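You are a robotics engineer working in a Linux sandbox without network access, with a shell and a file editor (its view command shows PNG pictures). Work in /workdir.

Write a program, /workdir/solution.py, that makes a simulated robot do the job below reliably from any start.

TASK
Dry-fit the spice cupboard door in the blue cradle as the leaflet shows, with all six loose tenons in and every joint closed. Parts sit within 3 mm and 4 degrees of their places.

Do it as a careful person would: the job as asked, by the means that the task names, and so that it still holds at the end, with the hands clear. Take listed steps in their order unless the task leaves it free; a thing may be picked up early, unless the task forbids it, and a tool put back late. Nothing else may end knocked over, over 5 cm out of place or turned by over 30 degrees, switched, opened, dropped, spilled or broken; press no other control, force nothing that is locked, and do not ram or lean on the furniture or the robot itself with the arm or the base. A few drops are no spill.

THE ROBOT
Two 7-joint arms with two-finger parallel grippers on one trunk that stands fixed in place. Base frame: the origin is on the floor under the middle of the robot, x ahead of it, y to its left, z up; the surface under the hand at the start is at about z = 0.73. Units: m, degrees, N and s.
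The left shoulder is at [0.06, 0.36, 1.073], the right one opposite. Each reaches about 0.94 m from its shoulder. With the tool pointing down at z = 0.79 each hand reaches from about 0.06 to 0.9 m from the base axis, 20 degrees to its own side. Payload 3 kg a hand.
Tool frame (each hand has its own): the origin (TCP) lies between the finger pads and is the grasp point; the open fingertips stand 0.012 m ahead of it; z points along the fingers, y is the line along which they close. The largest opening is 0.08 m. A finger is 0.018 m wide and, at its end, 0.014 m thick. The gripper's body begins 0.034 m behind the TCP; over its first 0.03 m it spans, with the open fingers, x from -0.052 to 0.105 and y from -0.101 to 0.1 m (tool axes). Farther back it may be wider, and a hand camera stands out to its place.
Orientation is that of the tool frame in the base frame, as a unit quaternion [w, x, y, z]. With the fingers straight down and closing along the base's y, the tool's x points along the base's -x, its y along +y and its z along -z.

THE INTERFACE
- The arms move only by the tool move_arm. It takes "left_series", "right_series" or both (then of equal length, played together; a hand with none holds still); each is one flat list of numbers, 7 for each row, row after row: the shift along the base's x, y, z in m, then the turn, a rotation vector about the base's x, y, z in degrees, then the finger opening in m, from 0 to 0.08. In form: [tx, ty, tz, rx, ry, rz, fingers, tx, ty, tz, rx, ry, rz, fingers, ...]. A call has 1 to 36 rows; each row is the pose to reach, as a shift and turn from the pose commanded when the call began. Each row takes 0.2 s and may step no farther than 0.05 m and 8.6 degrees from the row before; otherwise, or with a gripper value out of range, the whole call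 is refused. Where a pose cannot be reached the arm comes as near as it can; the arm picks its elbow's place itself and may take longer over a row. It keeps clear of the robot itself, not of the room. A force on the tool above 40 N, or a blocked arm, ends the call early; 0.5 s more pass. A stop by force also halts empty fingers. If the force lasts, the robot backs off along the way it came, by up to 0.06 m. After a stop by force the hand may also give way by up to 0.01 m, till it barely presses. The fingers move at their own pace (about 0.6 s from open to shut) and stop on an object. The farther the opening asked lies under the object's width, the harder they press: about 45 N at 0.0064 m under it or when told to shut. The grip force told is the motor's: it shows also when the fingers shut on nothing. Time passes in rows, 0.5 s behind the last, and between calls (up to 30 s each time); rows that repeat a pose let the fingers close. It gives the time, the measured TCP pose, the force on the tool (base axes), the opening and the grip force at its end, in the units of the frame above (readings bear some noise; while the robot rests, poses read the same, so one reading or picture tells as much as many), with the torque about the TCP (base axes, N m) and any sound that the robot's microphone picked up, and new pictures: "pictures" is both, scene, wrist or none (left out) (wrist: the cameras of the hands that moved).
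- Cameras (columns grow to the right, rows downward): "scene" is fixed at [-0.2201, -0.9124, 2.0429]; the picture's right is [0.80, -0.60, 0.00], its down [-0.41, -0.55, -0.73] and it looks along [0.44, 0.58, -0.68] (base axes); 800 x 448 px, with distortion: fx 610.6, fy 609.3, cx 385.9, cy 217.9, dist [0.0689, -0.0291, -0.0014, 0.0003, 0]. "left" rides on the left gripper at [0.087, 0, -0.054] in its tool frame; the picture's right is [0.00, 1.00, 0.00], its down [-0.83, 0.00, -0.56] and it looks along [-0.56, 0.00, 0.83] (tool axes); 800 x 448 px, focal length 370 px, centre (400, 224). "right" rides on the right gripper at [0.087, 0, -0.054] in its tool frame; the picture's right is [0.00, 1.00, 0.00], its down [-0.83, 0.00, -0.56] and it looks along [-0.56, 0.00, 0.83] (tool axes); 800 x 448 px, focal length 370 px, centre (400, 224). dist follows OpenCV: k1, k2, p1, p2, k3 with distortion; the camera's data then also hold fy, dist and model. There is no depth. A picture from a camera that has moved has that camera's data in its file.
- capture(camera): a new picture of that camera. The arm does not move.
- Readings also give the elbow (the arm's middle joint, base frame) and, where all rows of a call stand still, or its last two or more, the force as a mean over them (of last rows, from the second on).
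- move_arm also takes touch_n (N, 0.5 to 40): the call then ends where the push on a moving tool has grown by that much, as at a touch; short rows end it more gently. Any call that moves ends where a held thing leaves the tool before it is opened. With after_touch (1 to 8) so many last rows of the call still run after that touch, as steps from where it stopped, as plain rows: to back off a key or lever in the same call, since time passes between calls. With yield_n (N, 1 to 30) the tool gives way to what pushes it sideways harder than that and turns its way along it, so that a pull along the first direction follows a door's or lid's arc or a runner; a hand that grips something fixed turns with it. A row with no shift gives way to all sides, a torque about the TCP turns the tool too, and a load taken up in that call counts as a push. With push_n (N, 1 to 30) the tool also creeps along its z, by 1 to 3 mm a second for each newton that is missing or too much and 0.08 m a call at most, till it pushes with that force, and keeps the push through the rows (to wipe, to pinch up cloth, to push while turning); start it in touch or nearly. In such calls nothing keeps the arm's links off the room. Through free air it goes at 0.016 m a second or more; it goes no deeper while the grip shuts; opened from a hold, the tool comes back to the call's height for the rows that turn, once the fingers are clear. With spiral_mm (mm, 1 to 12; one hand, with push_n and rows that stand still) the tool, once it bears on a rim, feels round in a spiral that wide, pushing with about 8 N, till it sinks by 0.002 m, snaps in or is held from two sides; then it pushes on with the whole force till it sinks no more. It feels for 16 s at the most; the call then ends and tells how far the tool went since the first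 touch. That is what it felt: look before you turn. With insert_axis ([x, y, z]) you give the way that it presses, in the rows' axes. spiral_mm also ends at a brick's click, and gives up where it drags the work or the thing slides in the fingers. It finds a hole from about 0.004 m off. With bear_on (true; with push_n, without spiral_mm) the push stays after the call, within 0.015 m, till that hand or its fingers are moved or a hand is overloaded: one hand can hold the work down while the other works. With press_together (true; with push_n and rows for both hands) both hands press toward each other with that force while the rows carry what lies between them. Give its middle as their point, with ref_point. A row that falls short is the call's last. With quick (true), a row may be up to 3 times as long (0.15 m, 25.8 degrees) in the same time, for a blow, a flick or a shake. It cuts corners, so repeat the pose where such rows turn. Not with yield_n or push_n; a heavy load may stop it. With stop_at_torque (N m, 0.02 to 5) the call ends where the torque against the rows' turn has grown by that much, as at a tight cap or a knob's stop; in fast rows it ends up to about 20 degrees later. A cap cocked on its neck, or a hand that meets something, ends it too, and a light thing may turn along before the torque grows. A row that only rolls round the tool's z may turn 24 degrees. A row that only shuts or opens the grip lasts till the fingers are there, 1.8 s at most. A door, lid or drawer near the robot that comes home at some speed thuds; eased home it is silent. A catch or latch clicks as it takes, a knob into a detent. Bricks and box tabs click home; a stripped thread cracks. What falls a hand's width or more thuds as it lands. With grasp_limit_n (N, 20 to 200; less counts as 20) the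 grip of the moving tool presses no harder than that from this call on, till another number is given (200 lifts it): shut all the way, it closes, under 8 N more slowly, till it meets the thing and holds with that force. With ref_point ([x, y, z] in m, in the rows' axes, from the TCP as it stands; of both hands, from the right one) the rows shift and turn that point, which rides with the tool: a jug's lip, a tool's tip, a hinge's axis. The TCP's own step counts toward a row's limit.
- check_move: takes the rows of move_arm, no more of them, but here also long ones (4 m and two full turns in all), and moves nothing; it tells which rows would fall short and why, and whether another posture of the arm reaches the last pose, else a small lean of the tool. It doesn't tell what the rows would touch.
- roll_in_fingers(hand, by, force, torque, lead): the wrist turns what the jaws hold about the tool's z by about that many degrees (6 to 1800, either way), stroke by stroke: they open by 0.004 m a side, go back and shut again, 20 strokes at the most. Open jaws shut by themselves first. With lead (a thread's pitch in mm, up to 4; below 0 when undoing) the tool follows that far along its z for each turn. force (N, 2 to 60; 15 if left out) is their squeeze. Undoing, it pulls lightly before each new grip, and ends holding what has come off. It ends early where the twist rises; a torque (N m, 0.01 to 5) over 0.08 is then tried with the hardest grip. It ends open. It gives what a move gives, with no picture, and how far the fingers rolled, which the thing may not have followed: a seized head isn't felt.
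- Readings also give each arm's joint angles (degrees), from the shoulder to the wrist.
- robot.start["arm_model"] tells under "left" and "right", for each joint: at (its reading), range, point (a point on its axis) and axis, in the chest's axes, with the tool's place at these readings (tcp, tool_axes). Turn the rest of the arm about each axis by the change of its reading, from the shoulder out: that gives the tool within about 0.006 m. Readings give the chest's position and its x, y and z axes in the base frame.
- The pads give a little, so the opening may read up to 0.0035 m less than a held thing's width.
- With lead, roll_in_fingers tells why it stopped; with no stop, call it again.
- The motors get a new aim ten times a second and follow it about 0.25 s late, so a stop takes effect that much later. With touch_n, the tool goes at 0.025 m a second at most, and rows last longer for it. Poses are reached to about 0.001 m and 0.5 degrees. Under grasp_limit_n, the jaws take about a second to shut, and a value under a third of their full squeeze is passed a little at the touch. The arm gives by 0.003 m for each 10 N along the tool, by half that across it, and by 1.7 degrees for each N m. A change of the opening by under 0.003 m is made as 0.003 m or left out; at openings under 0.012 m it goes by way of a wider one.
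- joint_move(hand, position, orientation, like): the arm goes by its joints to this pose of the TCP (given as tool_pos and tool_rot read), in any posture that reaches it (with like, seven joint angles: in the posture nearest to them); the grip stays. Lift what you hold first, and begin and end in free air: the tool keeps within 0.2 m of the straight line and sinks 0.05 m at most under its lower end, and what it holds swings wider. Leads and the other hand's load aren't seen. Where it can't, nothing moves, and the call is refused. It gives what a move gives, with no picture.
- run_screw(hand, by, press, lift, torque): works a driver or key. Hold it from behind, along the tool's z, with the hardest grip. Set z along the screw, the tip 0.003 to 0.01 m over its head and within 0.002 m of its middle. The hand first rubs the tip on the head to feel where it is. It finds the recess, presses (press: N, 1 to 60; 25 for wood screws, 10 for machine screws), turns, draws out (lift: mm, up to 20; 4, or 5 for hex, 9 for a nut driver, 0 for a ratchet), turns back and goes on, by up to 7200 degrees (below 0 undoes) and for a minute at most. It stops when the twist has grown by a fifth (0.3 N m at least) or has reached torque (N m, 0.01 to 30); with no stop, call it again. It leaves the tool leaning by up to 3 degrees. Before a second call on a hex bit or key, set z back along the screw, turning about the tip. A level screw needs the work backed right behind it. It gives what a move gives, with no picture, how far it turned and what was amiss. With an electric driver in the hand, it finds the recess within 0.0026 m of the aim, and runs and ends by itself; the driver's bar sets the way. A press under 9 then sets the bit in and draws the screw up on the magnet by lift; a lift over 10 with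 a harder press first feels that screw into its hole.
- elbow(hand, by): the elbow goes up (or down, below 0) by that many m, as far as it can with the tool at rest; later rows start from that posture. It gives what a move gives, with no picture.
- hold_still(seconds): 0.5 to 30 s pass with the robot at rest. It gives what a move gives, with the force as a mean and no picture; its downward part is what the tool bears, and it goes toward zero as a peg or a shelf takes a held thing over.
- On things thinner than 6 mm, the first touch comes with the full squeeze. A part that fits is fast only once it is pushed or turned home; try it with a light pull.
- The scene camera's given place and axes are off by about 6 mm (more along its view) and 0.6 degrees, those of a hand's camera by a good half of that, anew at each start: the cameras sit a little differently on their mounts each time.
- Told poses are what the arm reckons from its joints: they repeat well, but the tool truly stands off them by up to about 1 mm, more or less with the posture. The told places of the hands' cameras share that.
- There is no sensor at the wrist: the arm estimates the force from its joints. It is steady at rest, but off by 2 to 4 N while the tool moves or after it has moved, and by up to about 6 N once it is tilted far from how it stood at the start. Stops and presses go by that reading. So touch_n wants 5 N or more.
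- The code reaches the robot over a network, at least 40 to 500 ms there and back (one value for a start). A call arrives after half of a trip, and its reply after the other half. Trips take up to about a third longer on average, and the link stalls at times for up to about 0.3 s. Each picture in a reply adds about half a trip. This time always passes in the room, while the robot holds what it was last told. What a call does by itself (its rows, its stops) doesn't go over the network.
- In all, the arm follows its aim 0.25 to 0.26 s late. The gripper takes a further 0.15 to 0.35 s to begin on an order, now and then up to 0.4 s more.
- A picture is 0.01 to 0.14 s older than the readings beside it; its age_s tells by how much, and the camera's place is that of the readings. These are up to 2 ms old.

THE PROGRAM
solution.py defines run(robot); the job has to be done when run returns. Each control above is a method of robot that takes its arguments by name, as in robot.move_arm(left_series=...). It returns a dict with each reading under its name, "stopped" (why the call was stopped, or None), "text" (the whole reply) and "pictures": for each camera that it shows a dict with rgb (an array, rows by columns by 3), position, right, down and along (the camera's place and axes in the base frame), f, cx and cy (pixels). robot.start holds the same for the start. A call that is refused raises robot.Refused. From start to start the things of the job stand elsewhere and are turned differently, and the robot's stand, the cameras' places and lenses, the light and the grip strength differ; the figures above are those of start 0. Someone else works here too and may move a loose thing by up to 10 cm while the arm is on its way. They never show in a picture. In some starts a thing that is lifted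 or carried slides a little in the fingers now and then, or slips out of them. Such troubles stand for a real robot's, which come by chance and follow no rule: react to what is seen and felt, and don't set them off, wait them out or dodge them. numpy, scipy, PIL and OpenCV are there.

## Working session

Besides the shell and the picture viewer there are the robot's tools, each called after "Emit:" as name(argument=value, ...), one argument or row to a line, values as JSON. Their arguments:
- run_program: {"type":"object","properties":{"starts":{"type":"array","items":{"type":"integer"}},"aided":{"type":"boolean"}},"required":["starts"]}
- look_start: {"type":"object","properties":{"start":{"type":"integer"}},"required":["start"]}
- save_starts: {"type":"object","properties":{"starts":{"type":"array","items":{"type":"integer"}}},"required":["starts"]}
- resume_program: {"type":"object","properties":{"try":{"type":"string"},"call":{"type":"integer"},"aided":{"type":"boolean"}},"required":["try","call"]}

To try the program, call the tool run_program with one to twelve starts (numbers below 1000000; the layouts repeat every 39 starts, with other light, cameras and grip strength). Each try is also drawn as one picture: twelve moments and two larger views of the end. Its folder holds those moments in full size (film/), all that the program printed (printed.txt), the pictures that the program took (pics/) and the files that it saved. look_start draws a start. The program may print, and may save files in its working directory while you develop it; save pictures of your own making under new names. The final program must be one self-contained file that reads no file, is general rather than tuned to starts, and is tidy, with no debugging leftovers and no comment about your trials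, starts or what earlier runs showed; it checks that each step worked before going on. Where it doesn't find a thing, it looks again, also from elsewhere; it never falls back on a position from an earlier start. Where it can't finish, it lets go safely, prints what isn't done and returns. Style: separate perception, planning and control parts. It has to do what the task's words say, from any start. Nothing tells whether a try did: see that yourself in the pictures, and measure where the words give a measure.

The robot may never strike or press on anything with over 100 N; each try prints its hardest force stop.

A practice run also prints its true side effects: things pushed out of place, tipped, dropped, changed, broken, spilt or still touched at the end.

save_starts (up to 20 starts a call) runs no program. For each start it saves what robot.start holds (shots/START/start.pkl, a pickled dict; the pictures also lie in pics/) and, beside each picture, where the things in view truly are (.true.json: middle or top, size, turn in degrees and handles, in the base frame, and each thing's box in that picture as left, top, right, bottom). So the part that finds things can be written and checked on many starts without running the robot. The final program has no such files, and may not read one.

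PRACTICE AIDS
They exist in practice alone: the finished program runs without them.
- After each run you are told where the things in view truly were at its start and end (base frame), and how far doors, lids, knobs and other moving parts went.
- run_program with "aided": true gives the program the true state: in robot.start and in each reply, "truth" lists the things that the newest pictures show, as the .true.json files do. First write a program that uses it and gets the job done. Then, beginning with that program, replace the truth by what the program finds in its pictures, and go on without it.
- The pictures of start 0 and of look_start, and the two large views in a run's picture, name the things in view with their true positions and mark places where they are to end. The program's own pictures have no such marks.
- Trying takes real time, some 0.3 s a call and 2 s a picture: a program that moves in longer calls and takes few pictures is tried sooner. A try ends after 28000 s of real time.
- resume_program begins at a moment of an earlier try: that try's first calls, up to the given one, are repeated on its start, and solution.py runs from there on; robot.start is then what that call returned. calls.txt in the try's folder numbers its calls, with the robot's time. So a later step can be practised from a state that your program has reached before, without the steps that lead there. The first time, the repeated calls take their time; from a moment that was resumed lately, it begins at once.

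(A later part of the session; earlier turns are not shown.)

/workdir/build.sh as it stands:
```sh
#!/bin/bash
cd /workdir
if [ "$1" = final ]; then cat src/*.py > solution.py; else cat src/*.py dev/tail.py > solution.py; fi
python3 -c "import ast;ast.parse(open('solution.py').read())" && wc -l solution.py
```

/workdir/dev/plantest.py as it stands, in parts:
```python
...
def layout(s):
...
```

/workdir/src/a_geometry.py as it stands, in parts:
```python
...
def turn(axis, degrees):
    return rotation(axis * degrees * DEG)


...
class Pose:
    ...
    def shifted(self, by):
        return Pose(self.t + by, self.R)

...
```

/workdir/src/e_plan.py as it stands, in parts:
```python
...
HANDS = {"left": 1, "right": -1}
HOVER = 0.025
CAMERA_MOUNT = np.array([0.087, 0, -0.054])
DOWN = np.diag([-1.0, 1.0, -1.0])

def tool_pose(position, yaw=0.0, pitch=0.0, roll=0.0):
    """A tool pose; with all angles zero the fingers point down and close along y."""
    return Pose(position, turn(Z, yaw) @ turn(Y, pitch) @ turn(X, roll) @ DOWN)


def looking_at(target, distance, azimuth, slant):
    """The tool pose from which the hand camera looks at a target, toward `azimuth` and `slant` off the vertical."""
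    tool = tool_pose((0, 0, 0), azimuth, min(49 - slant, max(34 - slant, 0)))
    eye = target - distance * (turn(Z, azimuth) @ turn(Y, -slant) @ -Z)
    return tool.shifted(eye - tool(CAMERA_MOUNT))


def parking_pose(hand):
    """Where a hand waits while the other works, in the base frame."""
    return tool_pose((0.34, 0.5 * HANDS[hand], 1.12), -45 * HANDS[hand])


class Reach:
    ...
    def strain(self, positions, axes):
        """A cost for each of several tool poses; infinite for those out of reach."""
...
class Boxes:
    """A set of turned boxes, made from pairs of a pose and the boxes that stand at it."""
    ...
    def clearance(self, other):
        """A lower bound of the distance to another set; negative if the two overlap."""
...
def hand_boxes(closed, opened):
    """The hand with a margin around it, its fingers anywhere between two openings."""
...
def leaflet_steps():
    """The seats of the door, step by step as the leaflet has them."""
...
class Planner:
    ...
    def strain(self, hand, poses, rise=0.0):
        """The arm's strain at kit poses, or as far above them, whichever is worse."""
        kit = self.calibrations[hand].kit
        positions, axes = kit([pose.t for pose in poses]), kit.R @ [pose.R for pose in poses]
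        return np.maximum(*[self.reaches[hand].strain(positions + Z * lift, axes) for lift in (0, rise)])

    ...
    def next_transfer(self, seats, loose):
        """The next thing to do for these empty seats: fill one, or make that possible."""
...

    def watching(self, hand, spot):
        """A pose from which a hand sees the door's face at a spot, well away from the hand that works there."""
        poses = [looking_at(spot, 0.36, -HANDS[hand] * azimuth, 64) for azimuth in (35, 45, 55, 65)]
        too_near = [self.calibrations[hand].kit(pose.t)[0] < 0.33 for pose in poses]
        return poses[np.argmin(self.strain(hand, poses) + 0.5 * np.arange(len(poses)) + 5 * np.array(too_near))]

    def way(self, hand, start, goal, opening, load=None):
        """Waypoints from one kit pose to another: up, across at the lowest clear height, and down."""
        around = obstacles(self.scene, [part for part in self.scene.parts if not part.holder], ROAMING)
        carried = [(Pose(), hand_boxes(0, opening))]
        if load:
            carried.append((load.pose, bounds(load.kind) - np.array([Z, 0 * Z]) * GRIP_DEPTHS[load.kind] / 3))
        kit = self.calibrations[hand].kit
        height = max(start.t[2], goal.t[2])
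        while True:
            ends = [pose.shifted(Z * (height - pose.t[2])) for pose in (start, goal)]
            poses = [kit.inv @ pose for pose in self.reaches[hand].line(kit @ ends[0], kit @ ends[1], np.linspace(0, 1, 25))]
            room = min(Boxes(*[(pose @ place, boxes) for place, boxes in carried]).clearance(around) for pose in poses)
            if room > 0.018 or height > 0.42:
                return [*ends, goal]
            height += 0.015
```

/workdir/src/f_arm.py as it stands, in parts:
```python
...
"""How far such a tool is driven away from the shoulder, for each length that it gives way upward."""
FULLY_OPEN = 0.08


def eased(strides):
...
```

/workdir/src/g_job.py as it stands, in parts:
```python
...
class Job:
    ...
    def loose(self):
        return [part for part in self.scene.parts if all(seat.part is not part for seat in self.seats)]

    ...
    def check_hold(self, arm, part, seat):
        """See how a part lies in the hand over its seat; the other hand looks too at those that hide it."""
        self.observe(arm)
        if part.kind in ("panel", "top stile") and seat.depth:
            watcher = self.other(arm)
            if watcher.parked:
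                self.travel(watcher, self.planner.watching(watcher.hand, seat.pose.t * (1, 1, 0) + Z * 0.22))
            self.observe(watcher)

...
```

View /workdir/start0/pics/000_scene.png

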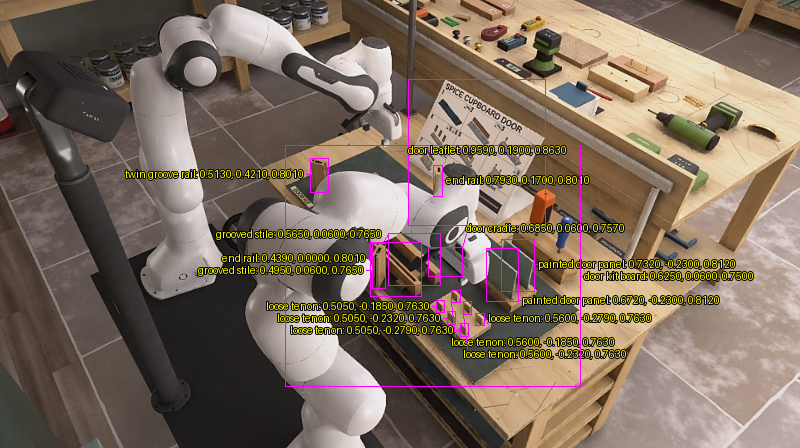

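```bash
cd /workdir && cat > dev/watchtest.py <<'EOF'
__name__='x'
exec(open('/workdir/dev/plantest.py').read())
for s in map(int,sys.argv[1:]) if len(sys.argv)>1 else range(0,39,3):
    org,sc,pl=layout(s); loose=list(sc.parts); out=[]
    for step in leaflet_steps():
        for n in range(10):
            seats=[x for x in step if x.part is None]
            if not seats: break
            t=pl.next_transfer(seats,loose)
            if t.part.kind in('panel','top stile') and t.seat.depth:
                w=[h for h in HANDS if h!=t.hand][0]
                home=t.seat.pose@t.flip@t.grasp.pose
                W=pl.watching(w,t.seat.pose.t*(1,1,0)+Z*0.22)
                c=min(Boxes((home.shifted(Z*z),hand_boxes(0,0.04))).clearance(Boxes((W,hand_boxes(0,0.08)))) for z in (0,t.seat.depth/2,t.seat.depth+HOVER))
                out.append('%s%s %s c%.0f'%(t.hand[0],t.part.kind[:3],np.round((W.t+org)*100).astype(int),c*1000))
            if t.seat in step: t.seat.part=t.part; loose.remove(t.part)
            t.part.pose=t.seat.pose
    print(s,org[:2],' | '.join(out),flush=True)
EOF
python3 dev/watchtest.py
```

```text
0 [0.68 0.06] rpan [ 50  26 109] c44 | rpan [ 50  12 109] c8 | ltop [ 50  -7 109] c8
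3 [0.64 0.16] lpan [ 45  10 109] c8 | rpan [ 45  22 109] c8 | ltop [ 45   3 109] c8
6 [0.68 0.06] rpan [ 50  26 109] c44 | rpan [ 50  12 109] c8 | ltop [ 50  -7 109] c8
9 [0.68 0.06] rpan [ 50  26 109] c44 | rpan [ 50  12 109] c8 | ltop [ 50  -7 109] c8
12 [0.73 0.01] rpan [ 55  21 109] c58 | rpan [ 55   7 109] c27 | rtop [ 55  14 109] c34
15 [0.73 0.01] rpan [ 55  21 109] c58 | rpan [ 55   7 109] c27 | rtop [ 55  14 109] c34
18 [0.73 0.01] rpan [ 55  21 109] c58 | rpan [ 55   7 109] c27 | rtop [ 55  14 109] c34
21 [0.58 0.11] lpan [ 40   5 109] c8 | rpan [ 40  17 109] c8 | ltop [ 40  -2 109] c8
24 [ 0.64 -0.04] rpan [ 45  16 109] c8 | rpan [ 45   2 109] c8 | ltop [ 45 -17 109] c8
27 [ 0.73 -0.04] rpan [ 55  16 109] c27 | rpan [ 55   2 109] c8 | rtop [ 55   9 109] c8
30 [0.68 0.16] lpan [ 50  10 109] c8 | rpan [ 50  22 109] c27 | ltop [ 50   3 109] c8
33 [0.73 0.06] rpan [ 55  26 109] c74 | rpan [ 55  12 109] c27 | ltop [ 55  -7 109] c8
36 [0.58 0.11] lpan [ 40   5 109] c8 | rpan [ 40  17 109] c8 | ltop [ 40  -2 109] c8
```

```bash
cd /workdir && python3 - <<'EOF'
import re
p='src/e_plan.py'; s=open(p).read()
old=s[s.index("    def watching(self"):s.index("    def way(self")]
new='''    def watching(self, hand, spot, worker):
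        """A pose from which a hand sees the door's face at a spot, well away from the `worker` tool there."""
        choices = list(itertools.product((0.36, 0.40, 0.44, 0.48), (35, 45, 55, 65)))
        poses = [looking_at(spot, distance, -HANDS[hand] * azimuth, 64, 60) for distance, azimuth in choices]
        working = Boxes(*[(worker.shifted(Z * drop), hand_boxes(0, 0.04)) for drop in (0, -0.08, -0.16)])
        room = np.array([Boxes((pose, hand_boxes(0, FULLY_OPEN))).clearance(working) for pose in poses])
        ahead = self.calibrations[hand].kit([pose.t for pose in poses])[:, 0]
        costs = self.strain(hand, poses) + np.array(choices) @ (12, 0.05)
        return poses[np.argmin(costs + 200 * np.maximum(0.08 - room, 0) + 200 * np.maximum(0.33 - ahead, 0))]

'''
s=s.replace(old,new)
old=s[s.index("def looking_at("):s.index("def parking_pose")]
new='''def looking_at(target, distance, azimuth, slant, gaze=CAMERA_SLANT):
    """The tool pose from which the hand camera sees a target, toward `azimuth` and `slant` off the vertical.

    The camera's own axis is `gaze` off the vertical.
    """
    tool = tool_pose((0, 0, 0), azimuth, CAMERA_SLANT - gaze)
    eye = target - distance * (turn(Z, azimuth) @ turn(Y, -slant) @ -Z)
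    return tool.shifted(eye - tool(CAMERA_MOUNT))


'''
s=s.replace(old,new)
s=s.replace("CAMERA_MOUNT = np.array([0.087, 0, -0.054])\n","FULLY_OPEN = 0.08\nCAMERA_MOUNT, CAMERA_SLANT = np.array([0.087, 0, -0.054]), 34\n")
open(p,'w').write(s)
p='src/f_arm.py'; s=open(p).read()
s=s.replace("FULLY_OPEN = 0.08\n","")
open(p,'w').write(s)
p='src/g_job.py'; s=open(p).read()
s=s.replace("seat.pose.t * (1, 1, 0) + Z * 0.22))","seat.pose.t * (1, 1, 0) + Z * 0.22, arm.tool))")
open(p,'w').write(s)
p='dev/watchtest.py'; s=open(p).read()
s=s.replace("Z*0.22)","Z*0.22,home.shifted(Z*(t.seat.depth+HOVER)))")
open(p,'w').write(s)
EOF
grep -n "looking_at" src/*.py; python3 dev/watchtest.py 0 1 2 3 4 5 12 21 24 27 34 36 17
```

```text
src/e_plan.py:19:def looking_at(target, distance, azimuth, slant, gaze=CAMERA_SLANT):
src/e_plan.py:347:        poses = [looking_at(spot, distance, -HANDS[hand] * azimuth, 64, 60) for distance, azimuth in choices]
0 [0.68 0.06] rpan [ 47  28 112] c109 | rpan [ 44  16 114] c107 | ltop [ 44 -11 114] c107
1 [0.73 0.06] rpan [ 55  26 111] c99 | rpan [ 52  14 112] c91 | ltop [ 49 -11 114] c107
2 [0.73 0.06] rpan [ 55  26 111] c99 | rpan [ 52  14 112] c91 | ltop [ 49 -11 114] c107
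3 [0.64 0.16] lpan [ 39   6 114] c107 | rpan [ 39  26 114] c107 | ltop [ 39  -1 114] c107
4 [0.73 0.11] rpan [ 52  19 112] c109 | lpan [ 49   1 114] c107 | rpan [ 52  19 112] c109 | ltop [ 49  -6 114] c107
5 [ 0.79 -0.04] rpan [ 60  16 111] c99 | rpan [ 57   4 112] c91 | rtop [ 57  11 112] c89
12 [0.73 0.01] rpan [ 55  21 111] c84 | rpan [ 52   9 112] c91 | rtop [ 52  16 112] c89
21 [0.58 0.11] lpan [ 34   1 114] c107 | rpan [ 34  21 114] c107 | ltop [ 34  -6 114] c107
24 [ 0.64 -0.04] rpan [ 39  20 114] c107 | rpan [ 39   6 114] c107 | ltop [ 39 -21 114] c107
27 [ 0.73 -0.04] rpan [ 52  18 112] c91 | rpan [ 49   6 114] c107 | rtop [ 49  13 114] c107
34 [ 0.79 -0.04] rpan [ 60  16 111] c99 | rpan [ 57   4 112] c91 | rtop [ 57  11 112] c89
36 [0.58 0.11] lpan [ 34   1 114] c107 | rpan [ 34  21 114] c107 | ltop [ 34  -6 114] c107
17 [0.73 0.16] rpan [ 55  22 111] c84 | lpan [ 49   6 114] c107 | rpan [ 55  22 111] c84 | ltop [ 49  -1 114] c107
```

```bash
cd /workdir && ./build.sh
```

```text
1708 solution.py
```

Emit:
run_program(
  starts=[108,109,110,111,112,113,114,115,116,118],
  aided=true,
)

```text
start 108: the program ran to its end; ended at 660 s after 404 calls; force stops 0; side effects: none; picture: runs/014_start108/film.png
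truly, at the start (base frame, m): grooved stile middle [0.495, 0.16, 0.765], turned -90.0 degrees; grooved stile middle [0.565, 0.16, 0.765], turned -90.0 degrees; end rail middle [0.496, 0.516, 0.801], turned 111.0 degrees; twin groove rail middle [0.621, 0.518, 0.801], turned -168.0 degrees; end rail middle [0.808, 0.22, 0.801], turned 161.0 degrees; painted door panel middle [0.672, -0.13, 0.812], turned -90.0 degrees; painted door panel middle [0.732, -0.13, 0.812], turned -90.0 degrees; loose tenon middle [0.505, -0.085, 0.763], turned -90.0 degrees; loose tenon middle [0.505, -0.132, 0.763], turned -90.0 degrees; loose tenon middle [0.505, -0.179, 0.763], turned -90.0 degrees; loose tenon middle [0.56, -0.085, 0.763], turned -90.0 degrees; loose tenon middle [0.56, -0.132, 0.763], turned -90.0 degrees; loose tenon middle [0.56, -0.179, 0.763], turned -90.0 degrees; door kit board middle [0.625, 0.16, 0.75], turned -90.0 degrees; door cradle middle [0.685, 0.16, 0.757], turned -90.0 degrees; electric cross screwdriver middle [0.879, -0.067, 0.889], turned -90.0 degrees
truly, at the end (base frame, m): grooved stile middle [0.685, 0.159, 0.773], turned -90.0 degrees; grooved stile middle [0.684, 0.161, 0.955], turned -90.0 degrees; end rail middle [0.685, 0.3, 0.859], turned -90.0 degrees; twin groove rail middle [0.685, 0.159, 0.859], turned 90.0 degrees; end rail middle [0.686, 0.018, 0.858], turned 90.0 degrees; painted door panel middle [0.685, 0.228, 0.857], turned -90.0 degrees; painted door panel middle [0.685, 0.09, 0.857], turned -89.0 degrees; loose tenon middle [0.685, 0.159, 0.92], turned -90.0 degrees; loose tenon middle [0.686, 0.01, 0.932], turned -94.0 degrees
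truly, parts that move: way bar (green end pushed in: it drives in; red: o slides from -5 (shut) to 5 (open) mm: 5 at the start, 5 to 5 on the way, 5 at the end; electric cross screwdriver shaft turns from 0 (shut) to 360 (open) degrees: 0 at the start, 0 to 0 on the way, 0 at the end
Stopped: the left hand has met something.
Not done:

start 109: the program ran to its end; ended at 750 s after 417 calls; force stops 0; side effects: none; picture: runs/014_start109/film.png
truly, at the start (base frame, m): grooved stile middle [0.545, 0.11, 0.765], turned -90.0 degrees; grooved stile middle [0.615, 0.11, 0.765], turned -90.0 degrees; end rail middle [0.775, 0.37, 0.801], turned -15.0 degrees; twin groove rail middle [0.848, 0.245, 0.801], turned -109.0 degrees; end rail middle [0.57, 0.466, 0.801], turned 124.0 degrees; painted door panel middle [0.722, -0.18, 0.812], turned -90.0 degrees; painted door panel middle [0.782, -0.18, 0.812], turned -90.0 degrees; loose tenon middle [0.555, -0.135, 0.763], turned -90.0 degrees; loose tenon middle [0.555, -0.182, 0.763], turned -90.0 degrees; loose tenon middle [0.555, -0.229, 0.763], turned -90.0 degrees; loose tenon middle [0.61, -0.135, 0.763], turned -90.0 degrees; loose tenon middle [0.61, -0.182, 0.763], turned -90.0 degrees; loose tenon middle [0.61, -0.229, 0.763], turned -90.0 degrees; door kit board middle [0.675, 0.11, 0.75], turned -90.0 degrees; door cradle middle [0.735, 0.11, 0.757], turned -90.0 degrees; cross screwdriver middle [0.93, -0.201, 0.831], turned -90.0 degrees
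truly, at the end (base frame, m): grooved stile middle [0.735, 0.11, 0.773], turned -90.0 degrees; grooved stile middle [0.735, 0.11, 0.943], turned -90.0 degrees; end rail middle [0.735, 0.251, 0.858], turned -90.0 degrees; twin groove rail middle [0.735, 0.11, 0.858], turned -90.0 degrees; end rail middle [0.735, -0.031, 0.858], turned 90.0 degrees; painted door panel middle [0.734, 0.179, 0.857], turned -90.0 degrees; painted door panel middle [0.735, 0.04, 0.857], turned -90.0 degrees
truly, parts that move: way bar (green end pushed in: it drives in; red: o slides from -5 (shut) to 5 (open) mm: 5 at the start, 5 to 5 on the way, 5 at the end
The door is dry-fitted in the cradle.

start 110: the program ran to its end; ended at 619 s after 312 calls; force stops 2, the hardest at 40 N; side effects: none; picture: runs/014_start110/film.png
truly, at the start (base frame, m): grooved stile middle [0.345, 0.16, 0.765], turned -90.0 degrees; grooved stile middle [0.415, 0.16, 0.765], turned -90.0 degrees; end rail middle [0.566, 0.419, 0.801], turned -62.0 degrees; twin groove rail middle [0.295, 0.235, 0.801], turned 131.0 degrees; end rail middle [0.302, 0.315, 0.801], turned 116.0 degrees; painted door panel middle [0.522, -0.13, 0.812], turned -90.0 degrees; painted door panel middle [0.582, -0.13, 0.812], turned -90.0 degrees; loose tenon middle [0.355, -0.085, 0.763], turned -90.0 degrees; loose tenon middle [0.355, -0.132, 0.763], turned -90.0 degrees; loose tenon middle [0.355, -0.179, 0.763], turned -90.0 degrees; loose tenon middle [0.41, -0.085, 0.763], turned -90.0 degrees; loose tenon middle [0.41, -0.132, 0.763], turned -90.0 degrees; loose tenon middle [0.41, -0.179, 0.763], turned -90.0 degrees; door cradle middle [0.535, 0.16, 0.757], turned -90.0 degrees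; cross screwdriver middle [0.73, -0.151, 0.831], turned -90.0 degrees; door kit board middle [0.475, 0.16, 0.75], turned -90.0 degrees
truly, at the end (base frame, m): grooved stile middle [0.535, 0.161, 0.773], turned -90.0 degrees; grooved stile middle [0.415, 0.16, 0.765], turned -90.0 degrees; end rail middle [0.535, 0.302, 0.858], turned -90.0 degrees; twin groove rail middle [0.535, 0.16, 0.858], turned 89.0 degrees; end rail middle [0.535, 0.02, 0.858], turned 90.0 degrees; painted door panel middle [0.535, 0.229, 0.857], turned -90.0 degrees; painted door panel middle [0.582, -0.13, 0.812], turned -90.0 degrees; loose tenon middle [0.356, -0.18, 0.763], turned -90.0 degrees; loose tenon middle [0.535, 0.302, 0.92], turned -90.0 degrees; loose tenon middle [0.535, 0.159, 0.92], turned -91.0 degrees
truly, parts that move: way bar (green end pushed in: it drives in; red: o slides from -5 (shut) to 5 (open) mm: 5 at the start, 5 to 5 on the way, 5 at the end; electric cross screwdriver shaft turns from 0 (shut) to 360 (open) degrees: 0 at the start, 0 to 0 on the way, 0 at the end
the left arm was stopped: stopped in row 2 (left hand): the force on the tool passed its limit at 40 N (the readings are from after the stop); the commanded pose is now the measured one
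the left arm was stopped: stopped in row 2 (left hand): the force on the tool passed its limit at 40 N (the readings are from after the stop); the commanded pose is now the measured one
the left arm was stopped: stopped in row 1 (left hand): the held thing left the tool; the commanded pose is now the measured one
the panel isn't where it was
The door is dry-fitted in the cradle.

start 111: the program ran to its end; ended at 489 s after 249 calls; force stops 0; side effects: none; picture: runs/014_start111/film.png
truly, at the start (base frame, m): grooved stile middle [0.545, 0.06, 0.765], turned -90.0 degrees; grooved stile middle [0.615, 0.06, 0.765], turned -90.0 degrees; end rail middle [0.816, 0.29, 0.801], turned 101.0 degrees; twin groove rail middle [0.532, 0.296, 0.801], turned -54.0 degrees; end rail middle [0.744, 0.423, 0.801], turned 42.0 degrees; painted door panel middle [0.722, -0.23, 0.812], turned -90.0 degrees; painted door panel middle [0.782, -0.23, 0.812], turned -90.0 degrees; loose tenon middle [0.555, -0.185, 0.763], turned -90.0 degrees; loose tenon middle [0.555, -0.232, 0.763], turned -90.0 degrees; loose tenon middle [0.555, -0.279, 0.763], turned -90.0 degrees; loose tenon middle [0.61, -0.185, 0.763], turned -90.0 degrees; loose tenon middle [0.61, -0.232, 0.763], turned -90.0 degrees; loose tenon middle [0.61, -0.279, 0.763], turned -90.0 degrees; door kit board middle [0.675, 0.06, 0.75], turned -90.0 degrees; door cradle middle [0.735, 0.06, 0.757], turned -90.0 degrees
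truly, at the end (base frame, m): grooved stile middle [0.735, 0.06, 0.773], turned -90.0 degrees; grooved stile middle [0.615, 0.06, 0.765], turned -90.0 degrees; end rail middle [0.735, 0.201, 0.858], turned -90.0 degrees; twin groove rail middle [0.735, 0.06, 0.858], turned -90.0 degrees; end rail middle [0.744, 0.423, 0.801], turned 43.0 degrees; painted door panel middle [0.734, 0.13, 0.857], turned -90.0 degrees; painted door panel middle [0.782, -0.23, 0.812], turned -90.0 degrees; loose tenon middle [0.736, -0.081, 0.795], turned -90.0 degrees; loose tenon middle [0.735, 0.2, 0.92], turned -90.0 degrees; loose tenon middle [0.61, -0.279, 0.763], turned -90.0 degrees
truly, parts that move: way bar (green end pushed in: it drives in; red: o slides from -5 (shut) to 5 (open) mm: 5 at the start, 5 to 5 on the way, 5 at the end; electric cross screwdriver shaft turns from 0 (shut) to 360 (open) degrees: 0 at the start, 0 to 0 on the way, 0 at the end
The door is dry-fitted in the cradle.

start 112: the program ran to its end; ended at 773 s after 424 calls; force stops 0; side effects: none; picture: runs/014_start112/film.png
truly, at the start (base frame, m): grooved stile middle [0.595, -0.04, 0.765], turned -90.0 degrees; grooved stile middle [0.665, -0.04, 0.765], turned -90.0 degrees; end rail middle [0.681, 0.159, 0.801], turned 0.0 degrees; twin groove rail middle [0.609, 0.325, 0.801], turned -49.0 degrees; end rail middle [0.709, 0.293, 0.801], turned 26.0 degrees; painted door panel middle [0.772, -0.33, 0.812], turned -90.0 degrees; painted door panel middle [0.832, -0.33, 0.812], turned -90.0 degrees; loose tenon middle [0.605, -0.285, 0.763], turned -90.0 degrees; loose tenon middle [0.605, -0.332, 0.763], turned -90.0 degrees; loose tenon middle [0.605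, -0.379, 0.763], turned -90.0 degrees; loose tenon middle [0.66, -0.285, 0.763], turned -90.0 degrees; loose tenon middle [0.66, -0.332, 0.763], turned -90.0 degrees; loose tenon middle [0.66, -0.379, 0.763], turned -90.0 degrees; door kit board middle [0.725, -0.04, 0.75], turned -90.0 degrees; door cradle middle [0.785, -0.04, 0.757], turned -90.0 degrees
truly, at the end (base frame, m): grooved stile middle [0.785, -0.039, 0.773], turned -90.0 degrees; grooved stile middle [0.638, -0.042, 0.767], turned -92.0 degrees; end rail middle [0.785, -0.179, 0.858], turned 90.0 degrees; twin groove rail middle [0.784, -0.038, 0.858], turned -89.0 degrees; end rail middle [0.785, 0.102, 0.858], turned -90.0 degrees; painted door panel middle [0.785, 0.032, 0.857], turned -90.0 degrees; painted door panel middle [0.785, -0.109, 0.857], turned -90.0 degrees; loose tenon middle [0.785, 0.103, 0.92], turned -90.0 degrees; loose tenon middle [0.784, -0.039, 0.92], turned -89.0 degrees; loose tenon middle [0.784, -0.179, 0.92], turned -90.0 degrees
truly, parts that move: way bar (green end pushed in: it drives in; red: o slides from -5 (shut) to 5 (open) mm: 5 at the start, 5 to 5 on the way, 5 at the end; electric cross screwdriver shaft turns from 0 (shut) to 360 (open) degrees: 0 at the start, 0 to 0 on the way, 0 at the end
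the right arm was stopped: stopped in row 5 (right hand): the held thing left the tool; the commanded pose is now the measured one
the right arm was stopped: stopped in row 6 (right hand): the held thing left the tool; the commanded pose is now the measured one
The door is dry-fitted in the cradle.

start 113: the program ran to its end; ended at 727 s after 386 calls; force stops 0; side effects: none; picture: runs/014_start113/film.png
truly, at the start (base frame, m): grooved stile middle [0.495, 0.11, 0.765], turned -90.0 degrees; grooved stile middle [0.565, 0.11, 0.765], turned -90.0 degrees; end rail middle [0.739, 0.332, 0.801], turned -44.0 degrees; twin groove rail middle [0.484, 0.362, 0.801], turned 165.0 degrees; end rail middle [0.651, 0.457, 0.801], turned -74.0 degrees; painted door panel middle [0.672, -0.18, 0.812], turned -90.0 degrees; painted door panel middle [0.732, -0.18, 0.812], turned -90.0 degrees; loose tenon middle [0.505, -0.135, 0.763], turned -90.0 degrees; loose tenon middle [0.505, -0.182, 0.763], turned -90.0 degrees; loose tenon middle [0.505, -0.229, 0.763], turned -90.0 degrees; loose tenon middle [0.56, -0.135, 0.763], turned -90.0 degrees; loose tenon middle [0.56, -0.182, 0.763], turned -90.0 degrees; loose tenon middle [0.56, -0.229, 0.763], turned -90.0 degrees; door kit board middle [0.625, 0.11, 0.75], turned -90.0 degrees; door cradle middle [0.685, 0.11, 0.757], turned -90.0 degrees; electric cross screwdriver middle [0.879, -0.117, 0.889], turned -90.0 degrees
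truly, at the end (base frame, m): grooved stile middle [0.685, 0.11, 0.773], turned -90.0 degrees; grooved stile middle [0.685, 0.109, 0.943], turned -90.0 degrees; end rail middle [0.685, 0.25, 0.858], turned -90.0 degrees; twin groove rail middle [0.685, 0.109, 0.858], turned 89.0 degrees; end rail middle [0.685, -0.033, 0.858], turned 90.0 degrees; painted door panel middle [0.685, 0.178, 0.857], turned -90.0 degrees; painted door panel middle [0.685, 0.04, 0.857], turned -90.0 degrees
truly, parts that move: way bar (green end pushed in: it drives in; red: o slides from -5 (shut) to 5 (open) mm: 5 at the start, 5 to 5 on the way, 5 at the end; electric cross screwdriver shaft turns from 0 (shut) to 360 (open) degrees: 0 at the start, 0 to 0 on the way, 0 at the end
The door is dry-fitted in the cradle.

start 114: the program ran to its end; ended at 405 s after 242 calls; force stops 0; side effects: none; picture: runs/014_start114/film.png
truly, at the start (base frame, m): grooved stile middle [0.395, 0.11, 0.765], turned -90.0 degrees; grooved stile middle [0.465, 0.11, 0.765], turned -90.0 degrees; end rail middle [0.616, 0.452, 0.801], turned 46.0 degrees; twin groove rail middle [0.681, 0.208, 0.801], turned 58.0 degrees; end rail middle [0.46, 0.472, 0.801], turned -109.0 degrees; painted door panel middle [0.572, -0.18, 0.812], turned -90.0 degrees; painted door panel middle [0.632, -0.18, 0.812], turned -90.0 degrees; loose tenon middle [0.405, -0.135, 0.763], turned -90.0 degrees; loose tenon middle [0.405, -0.182, 0.763], turned -90.0 degrees; loose tenon middle [0.405, -0.229, 0.763], turned -90.0 degrees; loose tenon middle [0.46, -0.135, 0.763], turned -90.0 degrees; loose tenon middle [0.46, -0.182, 0.763], turned -90.0 degrees; loose tenon middle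 [0.46, -0.229, 0.763], turned -90.0 degrees; door cradle middle [0.585, 0.11, 0.757], turned -90.0 degrees; door kit board middle [0.525, 0.11, 0.75], turned -90.0 degrees; cross screwdriver middle [0.78, -0.201, 0.831], turned -90.0 degrees
truly, at the end (base frame, m): grooved stile middle [0.585, 0.111, 0.773], turned -90.0 degrees; grooved stile middle [0.465, 0.11, 0.765], turned -90.0 degrees; end rail middle [0.616, 0.452, 0.801], turned 46.0 degrees; twin groove rail middle [0.586, 0.111, 0.858], turned 91.0 degrees; painted door panel middle [0.585, 0.179, 0.857], turned -90.0 degrees; painted door panel middle [0.632, -0.18, 0.812], turned -90.0 degrees; loose tenon middle [0.586, -0.031, 0.795], turned -90.0 degrees; loose tenon middle [0.586, 0.11, 0.92], turned -90.0 degrees; loose tenon middle [0.46, -0.229, 0.763], turned -90.0 degrees
truly, parts that move: way bar (green end pushed in: it drives in; red: o slides from -5 (shut) to 5 (open) mm: 5 at the start, 5 to 5 on the way, 5 at the end; electric cross screwdriver shaft turns from 0 (shut) to 360 (open) degrees: 0 at the start, 0 to 0 on the way, 0 at the end
The door is dry-fitted in the cradle.

start 115: the program ran to its end; ended at 788 s after 386 calls; force stops 0; side effects: none; picture: runs/014_start115/film.png
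truly, at the start (base frame, m): grooved stile middle [0.495, 0.11, 0.765], turned -90.0 degrees; grooved stile middle [0.565, 0.11, 0.765], turned -90.0 degrees; end rail middle [0.471, 0.422, 0.801], turned 116.0 degrees; twin groove rail middle [0.521, 0.315, 0.801], turned 6.0 degrees; end rail middle [0.692, 0.475, 0.801], turned -13.0 degrees; painted door panel middle [0.672, -0.18, 0.812], turned -90.0 degrees; painted door panel middle [0.732, -0.18, 0.812], turned -90.0 degrees; loose tenon middle [0.505, -0.135, 0.763], turned -90.0 degrees; loose tenon middle [0.505, -0.182, 0.763], turned -90.0 degrees; loose tenon middle [0.505, -0.229, 0.763], turned -90.0 degrees; loose tenon middle [0.56, -0.135, 0.763], turned -90.0 degrees; loose tenon middle [0.56, -0.182, 0.763], turned -90.0 degrees; loose tenon middle [0.56, -0.229, 0.763], turned -90.0 degrees; door kit board middle [0.625, 0.11, 0.75], turned -90.0 degrees; cross screwdriver middle [0.88, -0.201, 0.831], turned -90.0 degrees; electric cross screwdriver middle [0.879, -0.117, 0.889], turned -90.0 degrees
truly, at the end (base frame, m): grooved stile middle [0.685, 0.109, 0.773], turned -90.0 degrees; grooved stile middle [0.685, 0.109, 0.943], turned -90.0 degrees; end rail middle [0.686, -0.032, 0.858], turned 90.0 degrees; twin groove rail middle [0.686, 0.109, 0.858], turned -90.0 degrees; end rail middle [0.685, 0.25, 0.858], turned -90.0 degrees; painted door panel middle [0.685, 0.18, 0.857], turned -90.0 degrees; painted door panel middle [0.685, 0.039, 0.857], turned -90.0 degrees
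truly, parts that move: way bar (green end pushed in: it drives in; red: o slides from -5 (shut) to 5 (open) mm: 5 at the start, 5 to 5 on the way, 5 at the end; electric cross screwdriver shaft turns from 0 (shut) to 360 (open) degrees: 0 at the start, 0 to 0 on the way, 0 at the end
The door is dry-fitted in the cradle.

start 116: the program ran to its end; ended at 892 s after 421 calls; force stops 2, the hardest at 40 N; side effects: none; picture: runs/014_start116/film.png
truly, at the start (base frame, m): grooved stile middle [0.545, 0.11, 0.765], turned -90.0 degrees; grooved stile middle [0.615, 0.11, 0.765], turned -90.0 degrees; end rail middle [0.788, 0.405, 0.801], turned -39.0 degrees; twin groove rail middle [0.559, 0.472, 0.801], turned 118.0 degrees; end rail middle [0.68, 0.462, 0.801], turned -90.0 degrees; painted door panel middle [0.722, -0.18, 0.812], turned -90.0 degrees; painted door panel middle [0.782, -0.18, 0.812], turned -90.0 degrees; loose tenon middle [0.555, -0.135, 0.763], turned -90.0 degrees; loose tenon middle [0.555, -0.182, 0.763], turned -90.0 degrees; loose tenon middle [0.555, -0.229, 0.763], turned -90.0 degrees; loose tenon middle [0.61, -0.135, 0.763], turned -90.0 degrees; loose tenon middle [0.61, -0.182, 0.763], turned -90.0 degrees; loose tenon middle [0.61, -0.229, 0.763], turned -90.0 degrees; door cradle middle [0.735, 0.11, 0.757], turned -90.0 degrees; door kit board middle [0.675, 0.11, 0.75], turned -90.0 degrees; electric cross screwdriver middle [0.929, -0.117, 0.889], turned -90.0 degrees
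truly, at the end (base frame, m): grooved stile middle [0.735, 0.11, 0.773], turned -90.0 degrees; grooved stile middle [0.615, 0.11, 0.765], turned -90.0 degrees; end rail middle [0.735, 0.251, 0.858], turned -91.0 degrees; twin groove rail middle [0.735, 0.11, 0.858], turned 89.0 degrees; end rail middle [0.734, -0.03, 0.858], turned 90.0 degrees; painted door panel middle [0.735, 0.179, 0.857], turned -90.0 degrees; painted door panel middle [0.734, 0.04, 0.857], turned -90.0 degrees; loose tenon middle [0.603, -0.209, 0.769], turned 158.0 degrees; loose tenon middle [0.611, -0.182, 0.763], turned -88.0 degrees; loose tenon middle [0.612, -0.229, 0.763], turned -90.0 degrees
truly, parts that move: way bar (green end pushed in: it drives in; red: o slides from -5 (shut) to 5 (open) mm: 5 at the start, 5 to 5 on the way, 5 at the end; electric cross screwdriver shaft turns from 0 (shut) to 360 (open) degrees: 0 at the start, 0 to 0 on the way, 0 at the end
the left arm was stopped: stopped in row 10 (left hand): the held thing left the tool; the commanded pose is now the measured one
the left arm was stopped: stopped in row 7 (left hand): the force on the tool passed its limit at 40 N (the readings are from after the stop); the commanded pose is now the measured one
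the left arm was stopped: stopped in row 7 (left hand): the force on the tool passed its limit at 40 N (the readings are from after the stop); the commanded pose is now the measured one
the fingers didn't close on the tenon
the tenon isn't where it was
The door is dry-fitted in the cradle.

start 118: the program ran to its end; ended at 764 s after 388 calls; force stops 0; side effects: none; picture: runs/014_start118/film.png
truly, at the start (base frame, m): grooved stile middle [0.545, 0.06, 0.765], turned -90.0 degrees; grooved stile middle [0.615, 0.06, 0.765], turned -90.0 degrees; end rail middle [0.805, 0.325, 0.801], turned 63.0 degrees; twin groove rail middle [0.813, 0.192, 0.801], turned -82.0 degrees; end rail middle [0.501, 0.093, 0.801], turned -59.0 degrees; painted door panel middle [0.722, -0.23, 0.812], turned -90.0 degrees; painted door panel middle [0.782, -0.23, 0.812], turned -90.0 degrees; loose tenon middle [0.555, -0.185, 0.763], turned -90.0 degrees; loose tenon middle [0.555, -0.232, 0.763], turned -90.0 degrees; loose tenon middle [0.555, -0.279, 0.763], turned -90.0 degrees; loose tenon middle [0.61, -0.185, 0.763], turned -90.0 degrees; loose tenon middle [0.61, -0.232, 0.763], turned -90.0 degrees; loose tenon middle [0.61, -0.279, 0.763], turned -90.0 degrees; door cradle middle [0.735, 0.06, 0.757], turned -90.0 degrees; door kit board middle [0.675, 0.06, 0.75], turned -90.0 degrees; electric cross screwdriver middle [0.929, -0.167, 0.889], turned -90.0 degrees
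truly, at the end (base frame, m): grooved stile middle [0.735, 0.06, 0.773], turned -90.0 degrees; grooved stile middle [0.615, 0.06, 0.765], turned -90.0 degrees; end rail middle [0.735, 0.202, 0.858], turned -90.0 degrees; twin groove rail middle [0.735, 0.06, 0.858], turned -89.0 degrees; end rail middle [0.735, -0.081, 0.858], turned 90.0 degrees; painted door panel middle [0.722, -0.23, 0.812], turned -90.0 degrees; painted door panel middle [0.735, 0.131, 0.857], turned -90.0 degrees; loose tenon middle [0.598, -0.09, 0.759], turned -90.0 degrees; loose tenon middle [0.655, -0.169, 0.759], turned -90.0 degrees; loose tenon middle [0.735, 0.202, 0.92], turned -90.0 degrees
truly, parts that move: way bar (green end pushed in: it drives in; red: o slides from -5 (shut) to 5 (open) mm: 5 at the start, 5 to 5 on the way, 5 at the end; electric cross screwdriver shaft turns from 0 (shut) to 360 (open) degrees: 0 at the start, 0 to 0 on the way, 0 at the end
the left arm was stopped: stopped in row 5 (left hand): the held thing left the tool; the commanded pose is now the measured one
the left arm was stopped: stopped in row 12 (left hand): the held thing left the tool; the commanded pose is now the measured one
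the right arm was stopped: stopped in row 13 (right hand): the held thing left the tool; the commanded pose is now the measured one
the panel isn't where it was
The door is dry-fitted in the cradle.
```

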